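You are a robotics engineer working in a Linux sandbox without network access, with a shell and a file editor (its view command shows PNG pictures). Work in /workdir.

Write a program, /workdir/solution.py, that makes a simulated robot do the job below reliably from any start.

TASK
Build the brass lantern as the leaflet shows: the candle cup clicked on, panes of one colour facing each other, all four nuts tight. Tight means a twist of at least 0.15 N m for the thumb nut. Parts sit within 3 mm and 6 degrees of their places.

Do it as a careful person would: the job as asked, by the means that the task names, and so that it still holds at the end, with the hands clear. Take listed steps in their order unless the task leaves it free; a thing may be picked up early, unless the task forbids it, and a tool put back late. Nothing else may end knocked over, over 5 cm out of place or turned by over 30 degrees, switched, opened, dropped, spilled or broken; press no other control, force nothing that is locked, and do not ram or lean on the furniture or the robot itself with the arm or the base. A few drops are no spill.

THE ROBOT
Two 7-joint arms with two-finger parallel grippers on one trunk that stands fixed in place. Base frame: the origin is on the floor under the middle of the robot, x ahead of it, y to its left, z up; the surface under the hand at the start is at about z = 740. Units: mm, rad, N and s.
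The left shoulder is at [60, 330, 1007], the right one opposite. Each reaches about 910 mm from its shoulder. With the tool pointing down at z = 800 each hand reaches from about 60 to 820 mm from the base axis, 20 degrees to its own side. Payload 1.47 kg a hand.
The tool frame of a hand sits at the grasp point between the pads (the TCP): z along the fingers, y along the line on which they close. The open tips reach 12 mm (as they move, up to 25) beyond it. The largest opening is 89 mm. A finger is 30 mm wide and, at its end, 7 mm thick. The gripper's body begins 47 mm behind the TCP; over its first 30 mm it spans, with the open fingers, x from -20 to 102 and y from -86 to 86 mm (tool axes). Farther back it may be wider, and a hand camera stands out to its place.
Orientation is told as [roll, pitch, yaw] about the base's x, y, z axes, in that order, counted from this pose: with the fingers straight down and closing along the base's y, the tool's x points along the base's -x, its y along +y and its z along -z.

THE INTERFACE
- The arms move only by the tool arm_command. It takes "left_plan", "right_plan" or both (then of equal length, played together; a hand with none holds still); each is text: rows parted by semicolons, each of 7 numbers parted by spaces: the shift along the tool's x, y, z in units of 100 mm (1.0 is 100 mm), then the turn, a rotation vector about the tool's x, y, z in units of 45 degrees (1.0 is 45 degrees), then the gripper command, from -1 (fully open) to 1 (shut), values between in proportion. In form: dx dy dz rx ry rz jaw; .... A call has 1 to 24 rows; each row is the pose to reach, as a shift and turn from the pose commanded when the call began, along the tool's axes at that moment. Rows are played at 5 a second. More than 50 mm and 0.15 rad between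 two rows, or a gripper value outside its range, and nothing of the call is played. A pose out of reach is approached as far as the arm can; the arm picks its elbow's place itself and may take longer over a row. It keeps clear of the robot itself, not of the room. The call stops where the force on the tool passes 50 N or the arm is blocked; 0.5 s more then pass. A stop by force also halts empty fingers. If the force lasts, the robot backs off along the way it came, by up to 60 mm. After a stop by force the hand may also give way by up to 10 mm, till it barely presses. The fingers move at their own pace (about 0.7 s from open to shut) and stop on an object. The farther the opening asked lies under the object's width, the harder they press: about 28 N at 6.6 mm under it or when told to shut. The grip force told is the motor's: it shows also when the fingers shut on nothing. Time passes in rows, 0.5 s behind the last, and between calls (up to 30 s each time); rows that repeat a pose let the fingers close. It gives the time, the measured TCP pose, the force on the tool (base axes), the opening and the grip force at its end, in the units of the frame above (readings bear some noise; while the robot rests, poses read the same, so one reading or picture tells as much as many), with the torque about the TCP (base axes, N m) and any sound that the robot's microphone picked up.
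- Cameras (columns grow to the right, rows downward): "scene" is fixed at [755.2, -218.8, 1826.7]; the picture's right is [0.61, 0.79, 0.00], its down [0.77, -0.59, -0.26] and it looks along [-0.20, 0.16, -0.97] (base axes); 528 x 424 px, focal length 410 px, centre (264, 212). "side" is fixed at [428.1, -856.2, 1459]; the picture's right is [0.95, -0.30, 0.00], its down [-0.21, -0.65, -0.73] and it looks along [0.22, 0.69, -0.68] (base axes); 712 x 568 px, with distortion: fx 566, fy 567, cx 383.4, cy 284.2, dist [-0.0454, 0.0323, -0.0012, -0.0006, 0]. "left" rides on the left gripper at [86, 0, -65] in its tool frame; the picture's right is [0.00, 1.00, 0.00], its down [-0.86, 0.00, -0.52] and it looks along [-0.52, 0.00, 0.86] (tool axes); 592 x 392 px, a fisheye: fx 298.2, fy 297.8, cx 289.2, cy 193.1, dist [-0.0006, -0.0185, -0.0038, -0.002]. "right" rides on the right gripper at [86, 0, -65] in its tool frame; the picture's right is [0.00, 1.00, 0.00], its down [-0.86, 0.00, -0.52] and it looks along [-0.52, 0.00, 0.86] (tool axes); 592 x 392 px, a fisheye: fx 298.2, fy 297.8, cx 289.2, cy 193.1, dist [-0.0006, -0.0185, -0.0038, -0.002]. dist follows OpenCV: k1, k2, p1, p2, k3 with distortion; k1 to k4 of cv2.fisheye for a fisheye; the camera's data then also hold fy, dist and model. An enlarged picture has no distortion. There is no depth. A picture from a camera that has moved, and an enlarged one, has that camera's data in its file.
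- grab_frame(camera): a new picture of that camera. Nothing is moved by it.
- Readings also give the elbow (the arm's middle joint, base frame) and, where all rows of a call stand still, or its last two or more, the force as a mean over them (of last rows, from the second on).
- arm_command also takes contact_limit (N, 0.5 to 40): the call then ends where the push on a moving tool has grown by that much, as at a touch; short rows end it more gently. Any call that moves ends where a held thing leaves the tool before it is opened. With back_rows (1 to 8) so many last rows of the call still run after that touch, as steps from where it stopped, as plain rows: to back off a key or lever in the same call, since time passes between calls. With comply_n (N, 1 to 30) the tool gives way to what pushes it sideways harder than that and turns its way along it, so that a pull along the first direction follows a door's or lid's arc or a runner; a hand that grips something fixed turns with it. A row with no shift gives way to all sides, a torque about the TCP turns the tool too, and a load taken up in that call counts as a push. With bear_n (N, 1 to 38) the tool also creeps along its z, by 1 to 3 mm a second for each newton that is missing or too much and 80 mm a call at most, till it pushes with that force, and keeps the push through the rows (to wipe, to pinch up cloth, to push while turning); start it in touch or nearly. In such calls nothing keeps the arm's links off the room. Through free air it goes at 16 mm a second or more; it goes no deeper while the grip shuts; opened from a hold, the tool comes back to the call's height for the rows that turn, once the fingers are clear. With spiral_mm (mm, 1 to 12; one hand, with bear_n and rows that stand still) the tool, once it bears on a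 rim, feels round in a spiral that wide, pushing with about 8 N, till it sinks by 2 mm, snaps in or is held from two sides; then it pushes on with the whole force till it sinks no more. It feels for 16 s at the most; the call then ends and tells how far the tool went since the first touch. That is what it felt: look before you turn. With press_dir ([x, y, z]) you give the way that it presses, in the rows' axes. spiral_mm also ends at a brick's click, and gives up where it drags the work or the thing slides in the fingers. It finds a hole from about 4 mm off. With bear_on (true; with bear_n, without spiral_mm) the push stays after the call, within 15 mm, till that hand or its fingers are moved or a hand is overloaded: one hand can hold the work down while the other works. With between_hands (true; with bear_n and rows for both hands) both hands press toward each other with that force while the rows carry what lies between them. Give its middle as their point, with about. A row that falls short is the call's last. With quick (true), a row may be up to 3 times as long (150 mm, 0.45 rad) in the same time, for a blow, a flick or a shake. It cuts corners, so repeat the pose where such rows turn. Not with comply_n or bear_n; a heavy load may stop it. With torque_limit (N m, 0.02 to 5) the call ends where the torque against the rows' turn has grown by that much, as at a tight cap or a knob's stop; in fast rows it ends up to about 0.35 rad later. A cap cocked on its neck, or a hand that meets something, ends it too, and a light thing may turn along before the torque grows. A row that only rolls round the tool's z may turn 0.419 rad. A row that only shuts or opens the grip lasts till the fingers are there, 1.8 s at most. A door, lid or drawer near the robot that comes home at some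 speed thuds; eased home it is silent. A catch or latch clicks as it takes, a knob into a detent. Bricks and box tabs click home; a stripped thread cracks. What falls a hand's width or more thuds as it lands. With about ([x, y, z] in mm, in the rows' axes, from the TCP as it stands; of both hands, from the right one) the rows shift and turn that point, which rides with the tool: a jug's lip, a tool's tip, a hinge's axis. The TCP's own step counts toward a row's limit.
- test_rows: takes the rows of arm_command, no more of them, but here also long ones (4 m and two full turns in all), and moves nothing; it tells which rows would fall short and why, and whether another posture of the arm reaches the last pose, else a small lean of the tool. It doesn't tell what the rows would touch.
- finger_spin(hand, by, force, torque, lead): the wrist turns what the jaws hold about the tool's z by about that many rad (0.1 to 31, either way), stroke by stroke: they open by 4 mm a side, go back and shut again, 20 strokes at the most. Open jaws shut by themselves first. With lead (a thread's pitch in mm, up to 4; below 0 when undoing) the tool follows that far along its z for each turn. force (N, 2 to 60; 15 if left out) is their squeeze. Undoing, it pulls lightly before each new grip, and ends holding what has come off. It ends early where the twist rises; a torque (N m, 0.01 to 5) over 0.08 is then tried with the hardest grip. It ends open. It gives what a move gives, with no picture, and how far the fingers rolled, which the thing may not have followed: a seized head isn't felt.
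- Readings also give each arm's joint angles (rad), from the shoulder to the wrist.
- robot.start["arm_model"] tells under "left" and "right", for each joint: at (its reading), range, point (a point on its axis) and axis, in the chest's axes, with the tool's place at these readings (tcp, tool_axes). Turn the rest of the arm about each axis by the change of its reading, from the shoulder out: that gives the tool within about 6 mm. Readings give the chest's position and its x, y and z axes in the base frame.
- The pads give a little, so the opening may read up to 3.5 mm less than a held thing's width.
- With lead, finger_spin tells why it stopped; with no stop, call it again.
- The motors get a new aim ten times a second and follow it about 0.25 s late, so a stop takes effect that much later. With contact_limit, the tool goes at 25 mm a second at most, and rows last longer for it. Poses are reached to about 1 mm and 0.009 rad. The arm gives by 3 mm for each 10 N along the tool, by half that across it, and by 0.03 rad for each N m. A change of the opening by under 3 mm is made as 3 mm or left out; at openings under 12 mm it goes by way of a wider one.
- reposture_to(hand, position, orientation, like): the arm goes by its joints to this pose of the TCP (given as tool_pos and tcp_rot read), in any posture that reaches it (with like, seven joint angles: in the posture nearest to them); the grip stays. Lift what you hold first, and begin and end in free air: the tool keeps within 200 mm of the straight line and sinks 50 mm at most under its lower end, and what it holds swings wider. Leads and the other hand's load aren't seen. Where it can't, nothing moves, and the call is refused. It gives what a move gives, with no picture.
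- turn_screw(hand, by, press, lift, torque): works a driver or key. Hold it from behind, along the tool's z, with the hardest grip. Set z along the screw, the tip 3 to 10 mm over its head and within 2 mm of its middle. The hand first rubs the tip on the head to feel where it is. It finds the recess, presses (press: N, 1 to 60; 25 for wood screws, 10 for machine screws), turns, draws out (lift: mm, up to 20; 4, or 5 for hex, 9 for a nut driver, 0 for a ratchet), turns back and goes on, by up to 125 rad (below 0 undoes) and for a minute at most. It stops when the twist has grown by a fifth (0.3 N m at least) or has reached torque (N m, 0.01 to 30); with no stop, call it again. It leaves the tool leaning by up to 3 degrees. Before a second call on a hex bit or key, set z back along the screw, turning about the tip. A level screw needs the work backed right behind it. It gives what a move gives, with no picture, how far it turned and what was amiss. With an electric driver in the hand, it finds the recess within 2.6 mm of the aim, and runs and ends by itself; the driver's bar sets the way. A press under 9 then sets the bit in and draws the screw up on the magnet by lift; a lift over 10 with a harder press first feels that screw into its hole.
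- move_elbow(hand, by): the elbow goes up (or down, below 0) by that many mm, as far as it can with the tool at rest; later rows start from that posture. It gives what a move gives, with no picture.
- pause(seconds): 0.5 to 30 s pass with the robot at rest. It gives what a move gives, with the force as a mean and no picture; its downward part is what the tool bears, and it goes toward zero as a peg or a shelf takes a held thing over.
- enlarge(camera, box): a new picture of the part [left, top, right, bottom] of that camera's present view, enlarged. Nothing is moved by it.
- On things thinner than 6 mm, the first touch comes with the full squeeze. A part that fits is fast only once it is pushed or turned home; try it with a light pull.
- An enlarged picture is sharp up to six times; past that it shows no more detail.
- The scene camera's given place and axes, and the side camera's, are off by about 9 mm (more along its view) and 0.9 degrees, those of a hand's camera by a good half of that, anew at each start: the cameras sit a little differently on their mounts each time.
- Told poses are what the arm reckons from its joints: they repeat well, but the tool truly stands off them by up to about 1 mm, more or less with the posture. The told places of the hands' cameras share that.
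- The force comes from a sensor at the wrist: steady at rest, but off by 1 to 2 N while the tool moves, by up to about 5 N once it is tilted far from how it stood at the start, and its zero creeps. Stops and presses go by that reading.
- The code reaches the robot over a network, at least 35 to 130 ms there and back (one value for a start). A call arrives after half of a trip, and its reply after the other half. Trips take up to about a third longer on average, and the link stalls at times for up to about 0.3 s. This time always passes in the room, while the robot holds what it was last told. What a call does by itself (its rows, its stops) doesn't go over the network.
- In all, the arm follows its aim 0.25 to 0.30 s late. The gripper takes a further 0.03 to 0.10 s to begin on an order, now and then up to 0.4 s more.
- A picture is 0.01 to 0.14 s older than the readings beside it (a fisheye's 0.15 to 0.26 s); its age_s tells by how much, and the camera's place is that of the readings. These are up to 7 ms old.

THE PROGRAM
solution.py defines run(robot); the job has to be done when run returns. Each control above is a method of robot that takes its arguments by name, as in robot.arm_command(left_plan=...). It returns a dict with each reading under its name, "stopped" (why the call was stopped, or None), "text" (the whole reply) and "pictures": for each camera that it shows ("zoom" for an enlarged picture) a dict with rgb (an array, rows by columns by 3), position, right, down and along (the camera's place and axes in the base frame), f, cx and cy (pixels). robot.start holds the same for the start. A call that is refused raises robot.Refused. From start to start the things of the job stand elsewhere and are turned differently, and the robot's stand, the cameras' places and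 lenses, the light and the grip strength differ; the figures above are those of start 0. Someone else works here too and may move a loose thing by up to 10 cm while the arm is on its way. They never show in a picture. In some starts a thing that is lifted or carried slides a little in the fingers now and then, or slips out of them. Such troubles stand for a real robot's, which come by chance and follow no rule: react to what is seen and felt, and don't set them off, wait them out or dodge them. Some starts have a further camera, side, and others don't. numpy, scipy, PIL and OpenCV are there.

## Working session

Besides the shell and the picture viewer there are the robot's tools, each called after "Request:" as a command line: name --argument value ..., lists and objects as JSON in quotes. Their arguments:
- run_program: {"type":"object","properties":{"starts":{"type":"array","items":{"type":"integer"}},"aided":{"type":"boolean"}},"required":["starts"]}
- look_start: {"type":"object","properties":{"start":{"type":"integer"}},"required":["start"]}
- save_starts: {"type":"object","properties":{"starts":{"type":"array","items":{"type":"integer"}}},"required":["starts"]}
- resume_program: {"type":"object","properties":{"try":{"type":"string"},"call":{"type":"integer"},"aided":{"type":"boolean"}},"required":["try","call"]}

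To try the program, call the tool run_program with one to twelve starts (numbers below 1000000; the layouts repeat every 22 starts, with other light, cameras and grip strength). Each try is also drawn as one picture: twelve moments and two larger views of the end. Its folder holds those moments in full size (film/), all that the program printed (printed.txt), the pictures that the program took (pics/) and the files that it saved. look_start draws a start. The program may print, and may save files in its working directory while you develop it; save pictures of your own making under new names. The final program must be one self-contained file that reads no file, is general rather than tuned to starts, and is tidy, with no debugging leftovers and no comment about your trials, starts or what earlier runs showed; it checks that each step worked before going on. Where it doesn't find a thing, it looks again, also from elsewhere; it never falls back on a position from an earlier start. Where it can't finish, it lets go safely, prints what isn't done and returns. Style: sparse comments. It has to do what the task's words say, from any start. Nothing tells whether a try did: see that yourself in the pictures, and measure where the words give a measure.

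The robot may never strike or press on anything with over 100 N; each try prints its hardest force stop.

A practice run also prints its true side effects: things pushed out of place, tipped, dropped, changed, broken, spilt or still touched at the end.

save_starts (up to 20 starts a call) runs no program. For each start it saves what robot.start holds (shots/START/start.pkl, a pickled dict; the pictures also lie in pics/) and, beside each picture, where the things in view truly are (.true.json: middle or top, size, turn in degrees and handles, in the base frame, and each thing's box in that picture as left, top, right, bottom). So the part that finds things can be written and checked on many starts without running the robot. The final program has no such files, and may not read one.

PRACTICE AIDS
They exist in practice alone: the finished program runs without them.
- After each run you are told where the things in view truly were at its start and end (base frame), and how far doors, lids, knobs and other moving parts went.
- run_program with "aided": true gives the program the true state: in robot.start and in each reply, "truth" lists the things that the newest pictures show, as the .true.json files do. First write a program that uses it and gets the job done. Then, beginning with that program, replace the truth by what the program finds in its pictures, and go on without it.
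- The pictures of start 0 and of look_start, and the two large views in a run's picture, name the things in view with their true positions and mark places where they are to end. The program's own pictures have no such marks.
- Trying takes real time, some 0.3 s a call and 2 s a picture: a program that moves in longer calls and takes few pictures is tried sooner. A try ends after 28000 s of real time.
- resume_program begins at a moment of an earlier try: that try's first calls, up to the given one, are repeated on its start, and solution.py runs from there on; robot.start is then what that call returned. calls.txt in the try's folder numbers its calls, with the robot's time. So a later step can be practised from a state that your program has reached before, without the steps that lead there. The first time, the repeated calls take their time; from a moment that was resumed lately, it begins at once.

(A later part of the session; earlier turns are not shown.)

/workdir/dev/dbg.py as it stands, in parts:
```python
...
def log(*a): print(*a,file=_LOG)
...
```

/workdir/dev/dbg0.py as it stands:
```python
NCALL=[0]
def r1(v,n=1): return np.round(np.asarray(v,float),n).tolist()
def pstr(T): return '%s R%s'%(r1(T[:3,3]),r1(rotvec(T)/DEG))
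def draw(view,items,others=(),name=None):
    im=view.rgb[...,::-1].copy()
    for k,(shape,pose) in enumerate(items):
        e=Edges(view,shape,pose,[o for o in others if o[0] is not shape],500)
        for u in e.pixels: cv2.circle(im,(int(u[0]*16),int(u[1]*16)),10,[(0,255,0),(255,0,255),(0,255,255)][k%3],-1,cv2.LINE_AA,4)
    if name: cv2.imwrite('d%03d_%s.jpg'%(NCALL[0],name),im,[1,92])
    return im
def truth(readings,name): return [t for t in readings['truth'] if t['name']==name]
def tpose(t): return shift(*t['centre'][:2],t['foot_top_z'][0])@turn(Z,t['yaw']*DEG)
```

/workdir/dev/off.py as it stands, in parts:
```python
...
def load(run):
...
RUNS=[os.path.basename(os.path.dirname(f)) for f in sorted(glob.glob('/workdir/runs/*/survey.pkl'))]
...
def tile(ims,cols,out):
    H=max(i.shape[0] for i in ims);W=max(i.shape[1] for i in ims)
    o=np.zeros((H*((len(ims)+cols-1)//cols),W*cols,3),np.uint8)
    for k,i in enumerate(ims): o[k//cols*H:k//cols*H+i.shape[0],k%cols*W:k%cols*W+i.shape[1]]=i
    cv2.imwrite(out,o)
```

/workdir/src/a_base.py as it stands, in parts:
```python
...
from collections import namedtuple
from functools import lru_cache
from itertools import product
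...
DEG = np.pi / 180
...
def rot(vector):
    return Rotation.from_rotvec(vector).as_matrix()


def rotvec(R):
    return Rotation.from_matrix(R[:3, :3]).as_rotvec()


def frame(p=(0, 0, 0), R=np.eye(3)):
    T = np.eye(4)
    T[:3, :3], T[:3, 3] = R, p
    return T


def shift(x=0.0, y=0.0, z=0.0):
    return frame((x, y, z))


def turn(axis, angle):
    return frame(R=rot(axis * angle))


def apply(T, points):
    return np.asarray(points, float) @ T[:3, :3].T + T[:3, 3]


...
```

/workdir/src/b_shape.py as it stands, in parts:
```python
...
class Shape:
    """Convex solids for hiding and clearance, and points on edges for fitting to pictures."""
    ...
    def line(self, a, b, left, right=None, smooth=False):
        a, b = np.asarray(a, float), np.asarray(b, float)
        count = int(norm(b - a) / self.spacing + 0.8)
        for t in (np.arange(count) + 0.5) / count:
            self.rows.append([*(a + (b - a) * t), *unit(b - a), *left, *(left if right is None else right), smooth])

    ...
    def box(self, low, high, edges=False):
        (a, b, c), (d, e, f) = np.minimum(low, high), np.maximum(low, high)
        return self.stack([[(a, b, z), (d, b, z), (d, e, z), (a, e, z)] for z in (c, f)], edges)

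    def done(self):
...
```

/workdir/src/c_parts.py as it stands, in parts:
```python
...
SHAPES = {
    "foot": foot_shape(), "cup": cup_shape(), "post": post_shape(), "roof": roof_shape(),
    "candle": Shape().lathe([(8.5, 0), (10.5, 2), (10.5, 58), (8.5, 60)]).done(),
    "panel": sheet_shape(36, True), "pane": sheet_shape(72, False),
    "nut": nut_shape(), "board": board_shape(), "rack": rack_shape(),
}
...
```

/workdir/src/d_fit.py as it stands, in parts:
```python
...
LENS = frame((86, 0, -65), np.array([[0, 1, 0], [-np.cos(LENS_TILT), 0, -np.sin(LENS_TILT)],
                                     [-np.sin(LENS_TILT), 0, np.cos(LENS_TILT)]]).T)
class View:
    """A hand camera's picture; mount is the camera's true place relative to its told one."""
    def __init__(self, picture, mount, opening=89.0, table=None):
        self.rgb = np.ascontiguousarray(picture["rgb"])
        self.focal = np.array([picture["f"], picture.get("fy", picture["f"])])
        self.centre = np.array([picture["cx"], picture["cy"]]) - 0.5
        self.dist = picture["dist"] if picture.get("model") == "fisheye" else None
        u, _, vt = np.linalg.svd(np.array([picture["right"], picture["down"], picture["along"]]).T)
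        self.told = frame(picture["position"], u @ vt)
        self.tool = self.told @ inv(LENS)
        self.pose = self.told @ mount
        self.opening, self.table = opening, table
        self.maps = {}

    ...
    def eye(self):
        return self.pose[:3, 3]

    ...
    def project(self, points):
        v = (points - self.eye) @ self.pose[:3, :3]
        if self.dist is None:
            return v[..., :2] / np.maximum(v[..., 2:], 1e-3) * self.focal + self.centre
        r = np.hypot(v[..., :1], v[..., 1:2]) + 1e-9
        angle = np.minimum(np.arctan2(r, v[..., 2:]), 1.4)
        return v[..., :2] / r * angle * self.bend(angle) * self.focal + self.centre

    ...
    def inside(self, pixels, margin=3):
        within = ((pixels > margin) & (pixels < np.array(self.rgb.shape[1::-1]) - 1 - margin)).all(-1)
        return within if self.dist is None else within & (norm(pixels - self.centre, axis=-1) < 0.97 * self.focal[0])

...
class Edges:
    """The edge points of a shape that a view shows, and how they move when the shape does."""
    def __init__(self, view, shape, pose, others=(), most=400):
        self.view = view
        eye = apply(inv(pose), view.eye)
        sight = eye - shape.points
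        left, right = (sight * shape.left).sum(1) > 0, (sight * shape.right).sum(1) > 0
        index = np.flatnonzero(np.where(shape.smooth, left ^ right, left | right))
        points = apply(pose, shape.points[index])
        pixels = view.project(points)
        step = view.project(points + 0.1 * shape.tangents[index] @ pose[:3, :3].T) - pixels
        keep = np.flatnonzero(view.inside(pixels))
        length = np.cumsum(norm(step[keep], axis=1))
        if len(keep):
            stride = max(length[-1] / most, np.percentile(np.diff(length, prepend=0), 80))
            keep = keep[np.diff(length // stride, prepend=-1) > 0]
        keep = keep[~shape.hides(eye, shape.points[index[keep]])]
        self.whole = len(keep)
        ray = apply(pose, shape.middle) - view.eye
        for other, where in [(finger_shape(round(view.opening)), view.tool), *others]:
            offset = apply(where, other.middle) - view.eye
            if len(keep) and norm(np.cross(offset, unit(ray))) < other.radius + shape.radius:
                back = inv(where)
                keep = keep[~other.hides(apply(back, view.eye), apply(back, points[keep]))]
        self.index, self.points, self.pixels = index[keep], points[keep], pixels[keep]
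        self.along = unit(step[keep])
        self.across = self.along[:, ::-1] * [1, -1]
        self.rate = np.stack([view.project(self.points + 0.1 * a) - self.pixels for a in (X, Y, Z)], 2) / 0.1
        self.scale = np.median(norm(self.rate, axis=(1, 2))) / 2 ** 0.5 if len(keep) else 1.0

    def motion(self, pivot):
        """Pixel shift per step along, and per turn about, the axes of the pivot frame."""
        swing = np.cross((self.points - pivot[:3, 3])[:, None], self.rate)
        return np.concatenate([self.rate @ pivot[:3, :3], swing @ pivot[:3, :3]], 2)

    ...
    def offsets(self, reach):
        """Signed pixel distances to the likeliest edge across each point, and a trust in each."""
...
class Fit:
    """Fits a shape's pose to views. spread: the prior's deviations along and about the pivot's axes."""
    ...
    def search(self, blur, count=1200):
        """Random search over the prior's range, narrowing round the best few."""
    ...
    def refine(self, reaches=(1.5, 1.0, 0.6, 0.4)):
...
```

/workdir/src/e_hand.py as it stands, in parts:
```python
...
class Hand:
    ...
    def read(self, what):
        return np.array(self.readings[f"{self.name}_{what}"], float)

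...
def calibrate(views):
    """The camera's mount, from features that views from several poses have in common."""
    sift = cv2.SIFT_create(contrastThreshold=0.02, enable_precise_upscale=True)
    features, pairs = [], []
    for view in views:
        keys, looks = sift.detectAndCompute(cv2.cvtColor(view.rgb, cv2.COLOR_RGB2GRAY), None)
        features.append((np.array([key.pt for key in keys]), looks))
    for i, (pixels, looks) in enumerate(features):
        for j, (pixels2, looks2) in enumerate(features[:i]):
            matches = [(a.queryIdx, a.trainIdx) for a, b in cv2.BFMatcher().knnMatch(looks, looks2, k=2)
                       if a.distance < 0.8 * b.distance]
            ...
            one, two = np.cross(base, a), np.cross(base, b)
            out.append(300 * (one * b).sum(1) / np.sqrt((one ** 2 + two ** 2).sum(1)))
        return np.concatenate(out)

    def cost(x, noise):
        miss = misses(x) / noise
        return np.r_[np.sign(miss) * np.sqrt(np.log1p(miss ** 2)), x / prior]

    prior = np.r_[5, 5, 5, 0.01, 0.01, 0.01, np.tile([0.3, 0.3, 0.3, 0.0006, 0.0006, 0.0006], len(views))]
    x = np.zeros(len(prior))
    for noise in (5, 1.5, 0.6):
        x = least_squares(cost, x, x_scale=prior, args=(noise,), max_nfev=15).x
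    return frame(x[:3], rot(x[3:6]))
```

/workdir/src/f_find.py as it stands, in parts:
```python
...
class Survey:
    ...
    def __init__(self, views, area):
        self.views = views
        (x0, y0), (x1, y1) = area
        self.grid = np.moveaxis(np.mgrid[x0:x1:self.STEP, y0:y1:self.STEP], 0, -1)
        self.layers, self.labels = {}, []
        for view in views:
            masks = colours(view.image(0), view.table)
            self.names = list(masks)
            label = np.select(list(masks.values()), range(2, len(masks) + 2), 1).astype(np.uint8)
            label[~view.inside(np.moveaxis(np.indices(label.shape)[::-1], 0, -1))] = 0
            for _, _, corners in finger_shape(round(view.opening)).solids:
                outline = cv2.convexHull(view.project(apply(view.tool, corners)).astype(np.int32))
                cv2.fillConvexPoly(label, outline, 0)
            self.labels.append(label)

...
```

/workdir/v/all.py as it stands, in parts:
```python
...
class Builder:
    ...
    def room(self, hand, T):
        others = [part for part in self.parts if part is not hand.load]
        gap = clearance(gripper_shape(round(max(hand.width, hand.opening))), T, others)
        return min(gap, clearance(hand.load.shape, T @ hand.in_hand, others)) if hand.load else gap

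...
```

View /workdir/v/a.png

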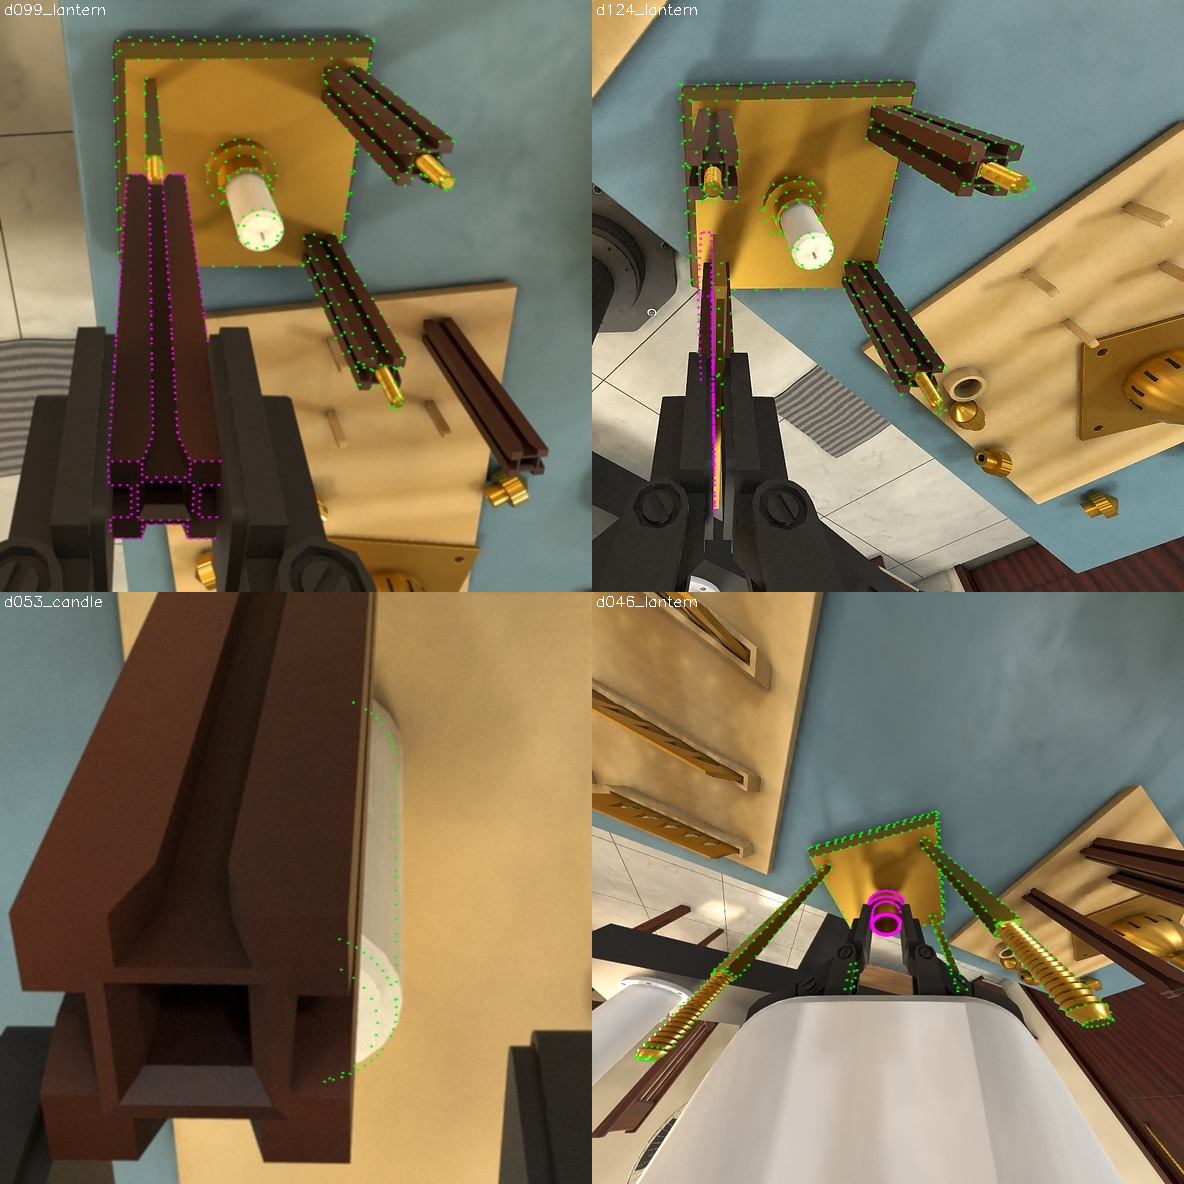

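```bash
cd /workdir; cat dev/off.py; cat dev/dims.py | head -20; python3 - <<'E'
import pickle,json
L=pickle.load(open('runs/004_start1/log.pkl','rb'))
print(type(L),len(L))
for i,l in enumerate(L if isinstance(L,list) else L.items()):
    print(i, l.keys() if isinstance(l,dict) else [type(x) if not isinstance(x,str) else x for x in l]) if i<3 else 0
print(pickle.load(open('runs/004_start1/mount.pkl','rb')))
print(open('shots/3/pics/000_scene.true.json').read()[:900])
E
ls runs/004_start1/pics | wc -l; cat dev/x1.py | head -80
```

```text
import glob,os,time,pickle,sys
src=''.join(open(f).read() for f in sorted(glob.glob('/workdir/src/*.py')))
os.chdir('/workdir/v')
exec(compile(src,'/workdir/v/all.py','exec')); open('/workdir/v/all.py','w').write(src)
exec(open('/workdir/dev/dbg0.py').read())
KIND={'lantern foot':'foot','short candle':'candle','corner post':'post','pierced panel':'panel','orange pane':'pane','blue pane':'pane','domed roof':'roof','candle cup':'cup'}
def load(run):
    pics,tr=pickle.load(open(f'/workdir/runs/{run}/survey.pkl','rb'))
    T={}
    for t in tr: T[(t['name'],*t['centre'])]=t
    f=f'/workdir/runs/{run}/mount.pkl'
    if not os.path.exists(f):
        m={}
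        for h in pics:
            t0=time.time(); m[h]=calibrate([View(p,np.eye(4)) for p in pics[h]]); print(run,h,pstr(m[h]),round(time.time()-t0,1),'s')
        pickle.dump(m,open(f,'wb'))
    m=pickle.load(open(f,'rb'))
    return {h:[View(p,m[h]) for p in pics[h]] for h in pics},list(T.values())
RUNS=[os.path.basename(os.path.dirname(f)) for f in sorted(glob.glob('/workdir/runs/*/survey.pkl'))]
def rect(v,F,ra,rb,res,grid=10):
    A,B=np.meshgrid(np.arange(ra[0],ra[1],res),np.arange(rb[1],rb[0],-res))
    u=v.project(apply(F,np.dstack([A,B,0*A]))).astype(np.float32)
    im=cv2.remap(v.rgb[...,::-1].copy(),u[...,0],u[...,1],cv2.INTER_CUBIC); o=im.copy()
    for x in np.arange(np.ceil(ra[0]/grid)*grid,ra[1],grid):
        c=int(round((x-ra[0])/res)); cv2.line(o,(c,0),(c,9999),(0,255,0))
        if round(x/grid)%2==0:
            for q in(im,o): cv2.putText(q,'%g'%x,(c+1,10),0,.35,(255,255,255))
    for y in np.arange(np.ceil(rb[0]/grid)*grid,rb[1],grid):
        c=int(round((rb[1]-y)/res)); cv2.line(o,(0,c),(9999,c),(0,255,0))
        if round(y/grid)%2==0:
            for q in(im,o): cv2.putText(q,'%g'%y,(1,c-1),0,.35,(255,255,255))
    return cv2.addWeighted(im,.8,o,.2,0)
def tile(ims,cols,out):
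    H=max(i.shape[0] for i in ims);W=max(i.shape[1] for i in ims)
    o=np.zeros((H*((len(ims)+cols-1)//cols),W*cols,3),np.uint8)
    for k,i in enumerate(ims): o[k//cols*H:k//cols*H+i.shape[0],k%cols*W:k%cols*W+i.shape[1]]=i
    cv2.imwrite(out,o)
import sys,pickle; sys.path.insert(0,'/workdir/dev')
from cam import tile
for f in ('a_base','b_shape','d_fit'): exec(open(f'/workdir/src/{f}.py').read())
def draw(view,items,others=(),size=None):
    im=view.rgb[...,::-1].copy()
    for shape,pose in items:
        e=Edges(view,shape,pose,others,900)
        for u in e.pixels: cv2.circle(im,(int(u[0]*16),int(u[1]*16)),10,(0,255,0),-1,cv2.LINE_AA,4)
    return cv2.resize(im,(size,size*im.shape[0]//im.shape[1]),interpolation=cv2.INTER_AREA) if size else im
def dims(make,d,pose,views,fixed=(),others=None,spread=(3,3,.3,.1,.1,3),reaches=(2,1.5,1,1,.6,.6,.4,.4)):
    others=others or [[]]*len(views)
    d=dict(d); keys=[k for k in d if k not in fixed]
    pose=Fit(make(**d),pose,views,others,spread).search(2).refine().pose
    poses=[pose]*len(views); V=len(views); K=len(keys)
    for reach in reaches:
        s=make(**d); dP=[]
        for k in keys:
            for h in (.002,-.002):
                s2=make(**{**d,k:d[k]+h})
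                if len(s2.points)==len(s.points): break
<class 'list'> 59
0 dict_keys(['tag', 'hand', 'pic', 'n', 'poses', 'opening'])
1 dict_keys(['tag', 'hand', 'pic', 'n', 'poses', 'opening'])
2 dict_keys(['tag', 'hand', 'pic', 'n', 'poses', 'opening'])
{'left': array([-1.49443455e+00, -1.91346449e+00, -4.84940530e+00, -3.64676844e-03,
       -7.71471245e-03, -1.06247096e-03]), 'right': array([ 2.02213569e+00,  1.73592780e+00, -5.93803764e+00,  7.69002503e-05,
       -7.14408123e-05, -1.23695528e-04])}
{"time_s": 0.0, "things": [{"name": "lantern foot", "centre": [727.0, 60.0, 816.0], "size": [140.0, 140.0, 152.0], "yaw": -148.0, "tilt": 0, "foot_top_z": [740.0, 892.0], "box": [300, 118, 371, 197]}, {"name": "short candle", "centre": [566.0, -150.0, 779.0], "size": [21.0, 21.0, 60.0], "yaw": -119.0, "tilt": 0, "foot_top_z": [749.0, 809.0], "box": [319, 250, 330, 262]}, {"name": "corner post", "centre": [720.0, -193.0, 804.0], "size": [18.0, 18.0, 110.0], "yaw": -90.0, "tilt": 0, "foot_top_z": [749.0, 859.0], "box": [377, 231, 398, 248]}, {"name": "pierced panel", "centre": [539.0, 254.0, 767.0], "size": [88.0, 3.0, 36.0], "yaw": -94.0, "tilt": 0, "foot_top_z": [749.0, 785.0], "box": [234, 121, 249, 151]}, {"name": "orange pane", "centre": [545.0, 374.0, 785.0], "size": [88.0, 3.0, 72.0], "yaw": -94.0, "tilt": 3, "foot_top_z": [749.0, 822.0], "box": [223, 96, 231, 116]}, {"name": "corne
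126
import numpy as np, json, os, time, pickle
from scipy.spatial.transform import Rotation as Rot
def rot(v): return Rot.from_rotvec(v).as_matrix()
DOWN=np.diag([1.,-1,-1])
def ori(psi=0,tilt=0,roll=0):
    # tilt>0 raises the camera side
    return rot([0,0,np.radians(psi)])@rot([0,-np.radians(tilt),0])@rot([np.radians(roll),0,0])@DOWN
def split(R,near):
    z=R[:,2]; ax=np.cross([0,0,-1.],z); n=np.linalg.norm(ax)
    v=ax/n*np.arctan2(n,-z[2]) if n>1e-9 else np.zeros(3)
    x=(rot(-v)@R)[:,0]; psi=np.arctan2(x[1],x[0])
    return near+(psi-near+np.pi)%(2*np.pi)-np.pi,v
class B:
    def __init__(s,robot):
        s.r=robot; s.last=dict(robot.start); s.jaw={h:1-2*min(88.9,s.last[h+'_opening'])/88.9 if s.last[h+'_gripper_force']<1 else 1 for h in('left','right')}; s.log=[]
        s.n=0
    def call(s,name,**k):
        r=getattr(s.r,name)(**k); s.n+=1
        s.last.update({a:b for a,b in r.items()})
        return r
    def pose(s,h):
        return np.array(s.last[h+'_tool_pos']),Rot.from_euler('xyz',s.last[h+'_tcp_rot']).as_matrix()@np.diag([-1.,1,-1])
    def armdir(s,h,p):
        return np.arctan2(p[1]-(330 if h=='left' else -330),p[0]-60)
    def psi(s,h):
        p,R=s.pose(h); q7=s.last[h+'_joint angles'][6]
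        return split(R,s.armdir(h,p)+(q7 if h=='left' else -q7))
    def go(s,h,p,R=None,jaw=None,step=40,still=1,show=True,**k):
        p=np.array(p,float)
        p0,Ra=s.pose(h)
        if R is None: R=Ra
        if jaw is not None: s.jaw[h]=jaw
        a0,v0=s.psi(h); a1,v1=split(R,s.armdir(h,p))
        n=int(max(1,np.ceil(1.3*np.linalg.norm(p-p0)/step),np.ceil(1.3*np.hypot(a1-a0,np.linalg.norm(v1-v0))/.14)))
        t=np.arange(1,n+1)/n; t=t-.25*np.sin(2*np.pi*t)/(2*np.pi); t=np.r_[t,[1]*still]
        P=[(p0+(p-p0)*u,rot(v0+(v1-v0)*u)@rot([0,0,a0+(a1-a0)*u])@DOWN) for u in t]
        base=(p0,Ra)
        m=int(np.ceil(len(P)/24)); 
        for part in np.array_split(np.arange(len(P)),m):
            rows=';'.join(' '.join('%.5f'%v for v in [*(base[1].T@(P[i][0]-base[0])/100),*(Rot.from_matrix(base[1].T@P[i][1]).as_rotvec()/(np.pi/4)),s.jaw[h]]) for i in part)
            r=s.call('arm_command',**{h+'_plan':rows},**k); base=P[part[-1]]
            if r['stopped']: break
        p1,R1=s.pose(h)
        if show: print(s.n,'go',h,np.round(p,1),'err',np.round(p1-p,1),np.round(Rot.from_matrix(R1@R.T).as_rotvec(),3),'t',r['time'],r['stopped'],'F',r[h+'_force'],'T',r[h+'_torque'],'op',r[h+'_opening'],r[h+'_gripper_force'],'q7',r[h+'_joint angles'][6])
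        return r
    def grip(s,h,w,n=1):
        s.jaw[h]=np.clip(1-2*w/88.9,-1,1)
        r=s.call('arm_command',**{h+'_plan':';'.join(['0 0 0 0 0 0 %.4f'%s.jaw[h]]*n)})
        print(s.n,'grip',h,w,'t',r['time'],r['stopped'],'F',r[h+'_force'],'T',r[h+'_torque'],'op',r[h+'_opening'],r[h+'_gripper_force'])
        return r
    def keep(s,h,tag,pic):
        s.log.append(dict(tag=tag,hand=h,pic=pic,n=s.n,poses={k:s.pose(k) for k in('left','right')},opening={k:s.last[k+'_opening'] for k in('left','right')}))
        pickle.dump(s.log,open('log.pkl','wb'))
    def frame(s,h,tag=''):
        z=s.call('grab_frame',camera=h)['pictures'][h]; s.keep(h,tag,z); return z
    def zoom(s,h,P,half,tag=''):
        p,R=s.pose(h)
        c=p+R@[86,0,-65]; a=np.radians(31.22)
        M=np.array([[0,1,0],[-np.cos(a),0,-np.sin(a)],[-np.sin(a),0,np.cos(a)]])@R.T
        v=M@(np.array(P)-c); th=np.arctan2(np.hypot(v[0],v[1]),v[2]); 
        u=np.array([289.2,193.1])+298*th*v[:2]/np.hypot(v[0],v[1])
        w=298*np.arctan(half/np.linalg.norm(v))
        box=[int(max(0,u[0]-w)),int(max(0,u[1]-w)),int(min(592,u[0]+w)),int(min(392,u[1]+w))]
        try: r=s.call('enlarge',camera=h,box=box)
        except s.r.Refused as e: print('refused',box,e); return
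        z=r['pictures']['zoom']; s.keep(h,tag,z)
        return z
    def aim(s,h,P,dist,psi,tilt,roll=0,**k):
        R=ori(psi,tilt,roll); a=np.radians(31.22)
        c=np.array(P)-dist*(R@[-np.sin(a),0,np.cos(a)])
        return s.go(h,c-R@[86,0,-65],R,still=3,**k)
def T(robot,name):
    return [t for t in robot.start['truth'] if t['name']==name]
```

```bash
cd /workdir; cat > dev/t7.py <<'E'
exec(open('/workdir/dev/off.py').read())
ims=[]
for run in RUNS[:2]:
    V,T=load(run)
    for h in V:
        m=np.mean([v.rgb for v in V[h]],0)
        im=(255*(m/255)**.6).astype(np.uint8)[150:392,110:470,::-1]
        ims.append(cv2.resize(im,None,fx=2,fy=2,interpolation=cv2.INTER_CUBIC))
tile(ims,2,'a.png')
E
python3 dev/t7.py
```

```text
(no output)
```

View /workdir/v/a.png

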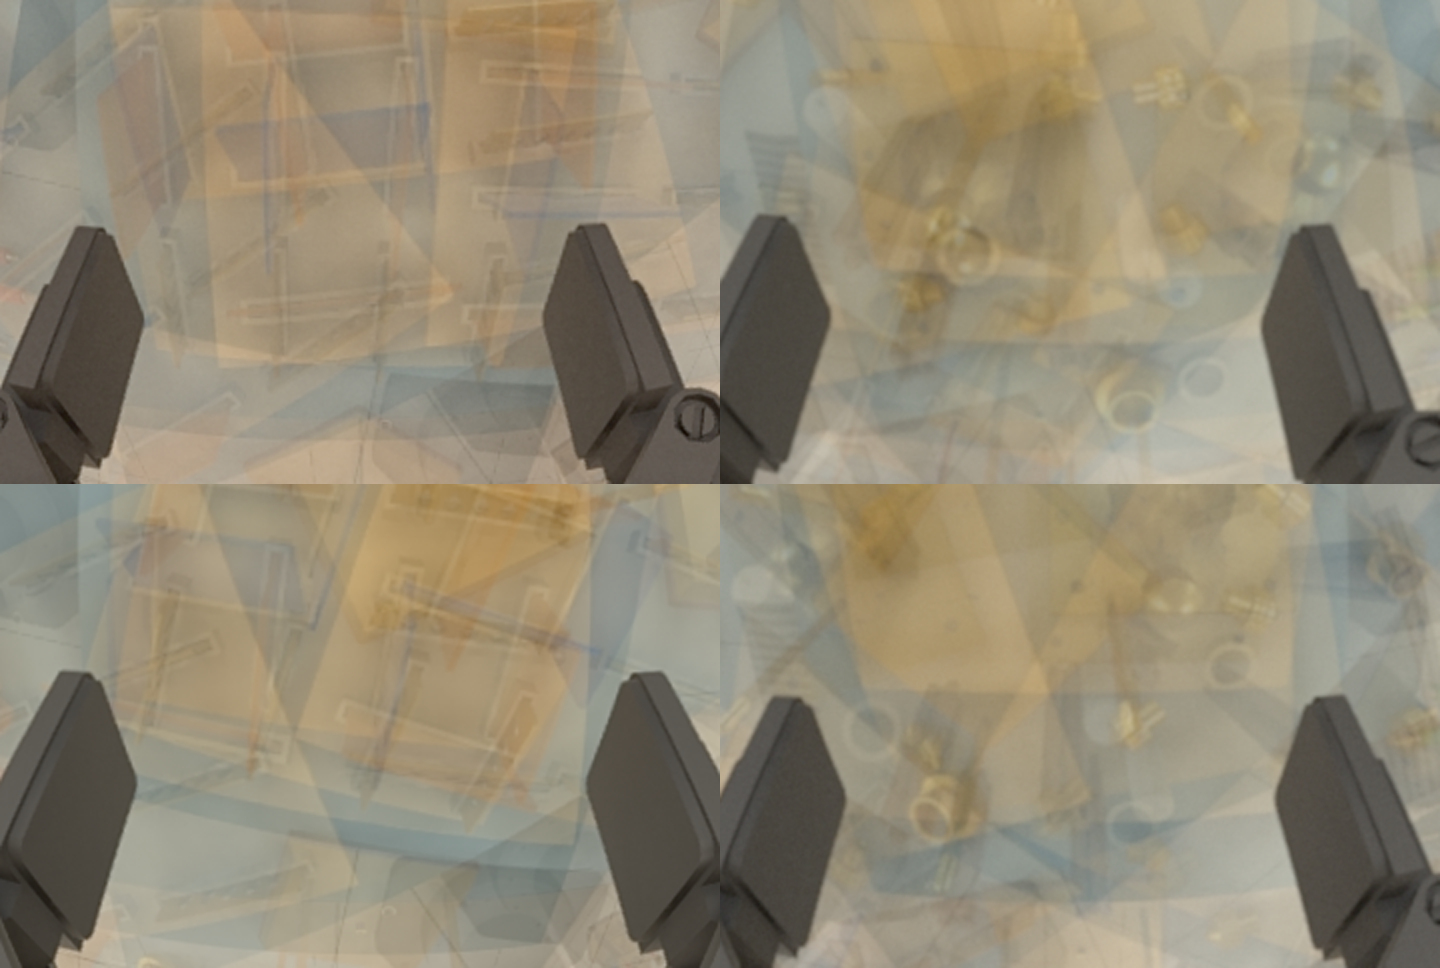

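```bash
cd /workdir; cat > dev/t7.py <<'E'
exec(open('/workdir/dev/off.py').read())
W=88.85/2
def model(d):
    a,t,tip,b,ptip,py=d
    s=Shape(0.7)
    for k in(1,-1):
        s.line((a,k*(W+t),-8),(a,k*(W+t),tip-1),X) if 0 else None
        for p,q in (((a,W+t,4),(a,W+t,11)),((a,W+2,tip),(a,W+5.5,tip)),((-10,W+py,ptip),(10,W+py,ptip)),((-b,W+py,-20),(-b,W+py,8))):
            s.line(np.array(p)*[1,k,1],np.array(q)*[1,k,1],X)
    s.solids=Shape().box((0,0,-300),(1,1,-299)).solids
    s.done(); s.middle=np.zeros(3); s.radius=50
    return s
_fs=finger_shape
finger_shape=lambda o: Shape().box((0,0,-300),(1,1,-299)).done()
cams=[]
for run in RUNS:
    V,T=load(run)
    for h in V:
        v=V[h][0]; m=inv(v.told)@v.pose
        import copy
        u=copy.copy(v); u.rgb=np.mean([w.rgb for w in V[h]],0).astype(np.uint8); u.maps={}; u.told=LENS; u.tool=np.eye(4); u.pose=LENS@m
        cams.append((run,h,u,m))
d=np.array([15,6.5,12.3,14,11.5,0.])
for it in range(4):
    rows=[];mis=[];fits=[]
    s=model(d)
    for i,(run,h,u,m) in enumerate(cams):
        f=Fit(s,np.eye(4),[u],[],(2,2,2,.1,.1,.1),frame()).search(2).refine((1.5,1,.6,.4,.4)); fits.append(f)
        e=Edges(u,s,f.pose,[],900); off,tr=e.offsets(.5)
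        J=np.zeros((len(off),6+6*len(cams)))
        for k in range(6):
            dd=d.copy(); dd[k]+=.01
            J[:,k]=((u.project(apply(f.pose,model(dd).points[e.index]))-e.pixels)*e.across).sum(1)/.01
        M=(e.across[:,:,None]*e.motion(frame())).sum(1)
        J[:,6+6*i:12+6*i]=M
        rows.append(J*tr[:,None]/.4); mis.append(off*tr/.4)
        P=np.zeros((6,J.shape[1])); w=1/np.array([1.5,1.5,1.5,.002,.002,.002]); P[:,6+6*i:12+6*i]=np.diag(w); rows.append(P); mis.append(-w*f.step)
        if it==3: print(run,h,'%.2f'%f.score,r1(f.step[:3],2),r1(f.step[3:]/DEG,2),'rms %.2f'%off.std(),r1(f.doubt[:3],2))
    P=np.zeros((2,J.shape[1])); P[0,5]=20; P[1,0]=10; rows.append(P); mis.append([-20*d[5],10*(15-d[0])])
    x=np.linalg.lstsq(np.vstack(rows),np.concatenate(mis),rcond=None)[0]; d=d+x[:6]; print(r1(d,2))
ims=[]
for (run,h,u,m),f in list(zip(cams,fits))[:2]:
    im=cv2.resize((255*(u.rgb/255)**.6).astype(np.uint8)[240:392,110:470,::-1],None,fx=3,fy=3,interpolation=cv2.INTER_CUBIC)
    for p in u.project(apply(f.pose,s.points)): cv2.circle(im,tuple(int(v) for v in ((p+.5-[110,240])*3-.5)*16),12,(0,255,0),-1,cv2.LINE_AA,4)
    ims.append(im)
tile(ims,1,'a.png')
E
python3 dev/t7.py
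```

```text
[15.02, 7.18, 9.18, 14.86, 9.79, 0.01]
[15.03, 6.99, 9.03, 15.02, 9.8, 0.01]
[15.03, 6.93, 8.94, 15.11, 9.8, 0.01]
006_start0 left 0.88 [0.57, -0.47, 1.13] [0.04, 0.0, -0.03] rms 0.29 [0.12, 0.06, 0.14]
006_start0 right 0.89 [0.44, -0.02, -0.43] [0.03, -0.0, -0.02] rms 0.31 [0.11, 0.06, 0.13]
006_start12 left 0.89 [1.14, -0.98, -0.15] [-0.02, 0.0, 0.02] rms 0.21 [0.1, 0.06, 0.12]
006_start12 right 0.90 [1.69, -0.19, -0.21] [0.04, -0.01, -0.04] rms 0.30 [0.11, 0.06, 0.13]
006_start14 left 0.87 [-1.22, -1.6, 1.85] [0.0, 0.0, 0.0] rms 0.14 [0.12, 0.06, 0.14]
006_start14 right 0.91 [0.42, -0.52, -0.99] [-0.04, 0.0, 0.03] rms 0.23 [0.11, 0.06, 0.12]
006_start17 left 0.88 [-0.32, 0.4, 1.04] [0.04, -0.0, -0.03] rms 0.30 [0.12, 0.06, 0.14]
006_start17 right 0.89 [0.2, 0.9, 0.69] [-0.0, 0.0, 0.01] rms 0.37 [0.1, 0.06, 0.12]
006_start2 left 0.88 [0.24, 1.13, 0.05] [0.02, -0.01, -0.01] rms 0.24 [0.11, 0.06, 0.13]
006_start2 right 0.88 [2.39, 0.26, -2.01] [0.06, 0.0, -0.05] rms 0.33 [0.12, 0.06, 0.15]
006_start6 left 0.87 [0.2, 0.58, 0.47] [0.02, 0.0, -0.01] rms 0.18 [0.11, 0.06, 0.13]
006_start6 right 0.90 [1.0, -0.03, -1.51] [-0.01, -0.0, 0.01] rms 0.29 [0.12, 0.06, 0.13]
[15.03, 6.94, 8.96, 15.09, 9.8, 0.01]
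```

View /workdir/v/a.png

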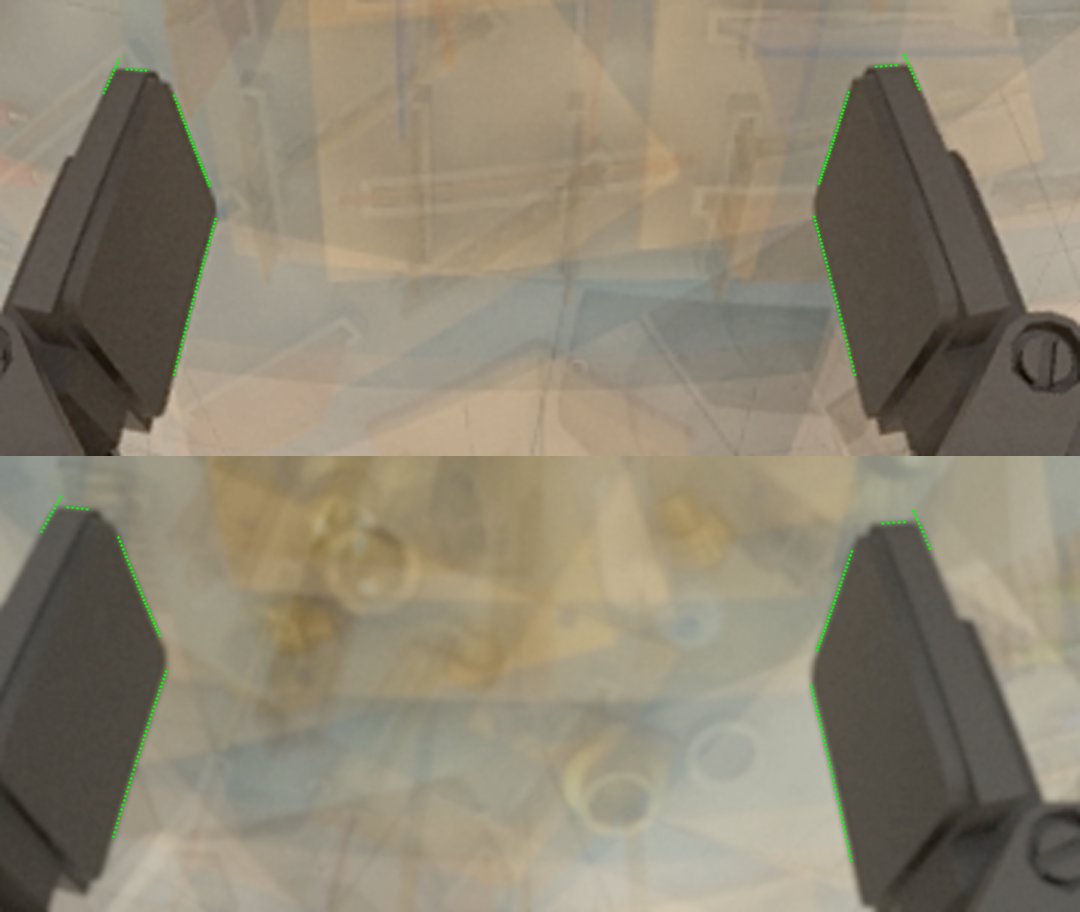

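```bash
cd /workdir; python3 - <<'E'
import re
p='src/d_fit.py'; s=open(p).read()
s=s.replace("""        self.opening, self.table = opening, table
""","""        self.table, self.fingers = table, [(finger_shape(round(opening)), self.tool)]
""")
s=s.replace("for other, where in [(finger_shape(round(view.opening)), view.tool), *others]:","for other, where in [*view.fingers, *others]:")
open(p,'w').write(s)
p='src/f_find.py'; s=open(p).read()
s=s.replace("for _, _, corners in finger_shape(round(view.opening)).solids:","for _, _, corners in view.fingers[0][0].solids:")
open(p,'w').write(s)
p='src/c_parts.py'; s=open(p).read()
s+='''

def finger_outline():
    """The edges of the wide open fingers that their camera sees against the room."""
    shape, y = Shape(0.7).box((-1, -1, -1), (1, 1, 1)), 44.42
    for side in (1, -1):
        for line in (((15, y + 6.9, 2), (15, y + 6.9, 8)), ((15, y + 2, 9), (15, y + 5.5, 9)),
                     ((-10, y, 9.8), (10, y, 9.8)), ((-15.1, y, -20), (-15.1, y, 7))):
            shape.line(*np.array(line) * [1, side, 1], X)
    shape.done().radius = 50
    return shape
'''
open(p,'w').write(s)
p='src/e_hand.py'; s=open(p).read()
s=s.replace('''    """The camera's mount, from features that views from several poses have in common."""
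''','''    """The camera's mount, from the open fingers' outline and from features that the views have in common."""
    mean = copy(views[0])
    mean.rgb = np.mean([view.rgb for view in views], 0).astype(np.uint8)
    mean.pose, mean.fingers, mean.maps = LENS, [], {}
    fingers = Fit(finger_outline(), np.eye(4), [mean], [], (6, 5, 7, 0.6, 0.6, 0.6), frame()).search(5, 4000).search(2).refine()
    seen, told = (inv(LENS) @ fingers.pose)[:3, 3], inv(LENS)[:3, 3]

''')
s=s.replace('''        return np.r_[np.sign(miss) * np.sqrt(np.log1p(miss ** 2)), x / prior]''','''        held = (x[:3] + rot(x[3:6]) @ seen - told) / 0.2 * (fingers.score > 0.6)
        return np.r_[np.sign(miss) * np.sqrt(np.log1p(miss ** 2)), x / prior, held]''')
s=s.replace('''    return frame(x[:3], rot(x[3:6]))
''','''    mount = frame(x[:3], rot(x[3:6]))
    mean.pose = LENS @ mount
    fingers = Fit(finger_outline(), np.eye(4), [mean], [], (1, 1, 1, 0.05, 0.05, 0.05), frame()).search(1).refine()
    return inv(LENS) @ inv(fingers.pose) @ LENS @ mount if fingers.score > 0.6 else mount
''')
s=s.replace("np.tile([0.3, 0.3, 0.3, 0.0006, 0.0006, 0.0006], len(views))","np.tile([0.5, 0.5, 0.5, 0.001, 0.001, 0.001], len(views))")
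open(p,'w').write(s)
p='src/a_base.py'; s=open(p).read()
s=s.replace("from functools","from copy import copy\nfrom functools")
open(p,'w').write(s)
E
cat > dev/t8.py <<'E'
exec(open('/workdir/dev/off.py').read())
_r=Fit.refine; FS=[]
def _rr(s,*a): r=_r(s,*a); FS.append(s); return r
Fit.refine=_rr
allD={0:[],1:[]}
for run in RUNS:
    V,T=load(run); pics=pickle.load(open(f'/workdir/runs/{run}/survey.pkl','rb'))[0]; M={}
    for h in V:
        old=inv(V[h][0].told)@V[h][0].pose; FS.clear()
        new=M[h]=calibrate([View(p,np.eye(4)) for p in pics[h]])
        print(run,h,'old',pstr(old),'new',pstr(new),['%.2f'%f.score for f in FS],r1(rotvec(inv(LENS)@inv(FS[0].pose)@LENS)/DEG,2),r1(rotvec(new)/DEG,2))
        for k,m in enumerate((old,new)):
            D=[]
            for p in pics[h]:
                v=View(p,m)
                for t in T:
                    if t['name'] in('lantern foot',):
                        P=shift(*t['centre'][:2],740)@turn(Z,t['yaw']*DEG)
                        if v.inside(v.project(apply(P,SHAPES['foot'].corners))).mean()>.95:
                            f=Fit(SHAPES['foot'],P,[v],[],(3,3,3,.2,.2,1)).search(2).refine()
                            if f.score>.4: D.append(np.r_[f.step[:3],f.step[:3]@v.tool[:3,:3]])
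            allD[k]+=D
            if D: print('    ',len(D),r1(np.mean(D,0)[:3]),r1(np.std(D,0)[:3]))
    pickle.dump(M,open(f'/workdir/runs/{run}/mount2.pkl','wb'))
for k in allD: print(r1(np.mean(allD[k],0),2),r1(np.std(allD[k],0),2))
E
python3 dev/t8.py
```

```text
006_start0 left old [2.8, -5.2, -5.1] R[0.1, 0.3, 0.5] new [3.3, -4.0, -5.8] R[0.2, 0.3, 0.5] ['0.92', '0.92'] [-0.1, 0.32, 0.57] [0.21, 0.33, 0.49]
006_start0 right old [6.7, -1.4, 3.7] R[0.0, 0.0, -0.5] new [6.7, -1.2, 4.3] R[0.0, 0.1, -0.5] ['0.93', '0.93'] [0.02, 0.04, -0.42] [0.0, 0.05, -0.53]
     1 [-0.5, -0.0, 1.2] [0.0, 0.0, 0.0]
     1 [-0.7, 0.3, 0.7] [0.0, 0.0, 0.0]
006_start12 left old [-0.7, 4.5, 7.3] R[0.1, -0.4, -0.0] new [0.3, 5.4, 8.1] R[0.1, -0.5, -0.1] ['0.94', '0.93'] [-0.16, -0.27, -0.08] [0.12, -0.46, -0.05]
     1 [0.4, 1.6, 1.2] [0.0, 0.0, 0.0]
     1 [-0.7, 1.3, 0.4] [0.0, 0.0, 0.0]
006_start12 right old [2.6, -1.4, 2.2] R[-0.1, 0.6, 0.2] new [2.9, 0.2, 3.2] R[0.1, 0.6, 0.2] ['0.94', '0.93'] [0.01, 0.38, 0.35] [0.08, 0.6, 0.17]
     1 [0.9, 0.5, 1.9] [0.0, 0.0, 0.0]
     1 [0.1, 1.4, 1.2] [0.0, 0.0, 0.0]
006_start14 left old [3.4, 1.6, -4.0] R[-0.6, -0.1, -0.1] new [5.4, 1.5, -6.1] R[-0.6, -0.3, -0.1] ['0.91', '0.91'] [-0.4, -0.03, -0.14] [-0.6, -0.26, -0.12]
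     1 [-0.2, 1.8, -0.5] [0.0, 0.0, 0.0]
     1 [-0.8, 0.8, 1.4] [0.0, 0.0, 0.0]
006_start14 right old [-5.8, -1.8, 6.2] R[0.8, -0.1, 0.5] new [-5.4, -1.9, 7.4] R[0.8, -0.1, 0.5] ['0.95', '0.95'] [0.18, -0.0, 0.38] [0.82, -0.1, 0.46]
     1 [0.5, 0.4, 2.4] [0.0, 0.0, 0.0]
     1 [-0.0, 0.4, 1.3] [0.0, 0.0, 0.0]
006_start17 left old [-2.7, -3.0, -2.9] R[0.3, -0.0, -0.0] new [-3.1, -2.6, -3.9] R[0.3, -0.0, -0.0] ['0.92', '0.92'] [0.01, 0.1, 0.03] [0.33, -0.03, -0.04]
     2 [-0.2, -0.6, 0.0] [0.1, 0.1, 0.1]
     2 [-0.5, -0.2, 0.9] [0.1, 0.1, 0.1]
006_start17 right old [4.6, 0.8, 11.0] R[0.5, -0.1, -0.0] new [3.6, 1.4, 10.6] R[0.5, -0.0, 0.0] ['0.94', '0.94'] [0.04, 0.09, -0.1] [0.5, -0.04, 0.0]
     1 [0.3, -3.0, 0.5] [0.0, 0.0, 0.0]
     1 [0.7, -2.3, 0.9] [0.0, 0.0, 0.0]
006_start2 left old [1.3, 0.5, -1.1] R[-0.1, 0.2, 0.1] new [-0.0, 0.8, -1.0] R[-0.1, 0.3, 0.0] ['0.91', '0.91'] [-0.0, 0.32, 0.09] [-0.06, 0.32, 0.0]
     2 [-0.2, -0.8, 0.5] [0.6, 0.2, 0.8]
     2 [-0.0, 0.3, 0.6] [0.3, 0.1, 0.7]
006_start2 right old [-2.5, 2.4, -15.6] R[0.1, -0.2, -0.7] new [-2.8, 3.7, -12.6] R[0.2, -0.2, -0.7] ['0.93', '0.92'] [-0.1, -0.17, -0.53] [0.22, -0.22, -0.7]
     1 [-0.1, 0.4, 1.7] [0.0, 0.0, 0.0]
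     1 [-0.6, 1.8, -1.1] [0.0, 0.0, 0.0]
006_start6 left old [5.3, -0.9, 1.3] R[-0.4, -0.6, -0.3] new [4.6, -0.4, 1.1] R[-0.3, -0.5, -0.3] ['0.91', '0.91'] [-0.34, -0.21, -0.36] [-0.34, -0.53, -0.31]
     2 [-0.7, -0.2, 1.0] [0.0, 0.0, 0.3]
     2 [-0.9, 0.4, 1.2] [0.2, 0.0, 0.3]
006_start6 right old [-2.7, -7.7, -4.9] R[0.5, -0.0, 0.0] new [-2.7, -7.6, -3.0] R[0.5, -0.0, -0.0] ['0.94', '0.95'] [0.13, 0.0, -0.02] [0.49, -0.0, -0.03]
[-0.06, -0.13, 0.88, 0.3, 0.09, -0.89] [0.5, 1.17, 0.86, 0.79, 0.97, 0.84]
[-0.38, 0.35, 0.79, -0.06, -0.1, -0.94] [0.48, 0.96, 0.7, 0.96, 0.48, 0.69]
```

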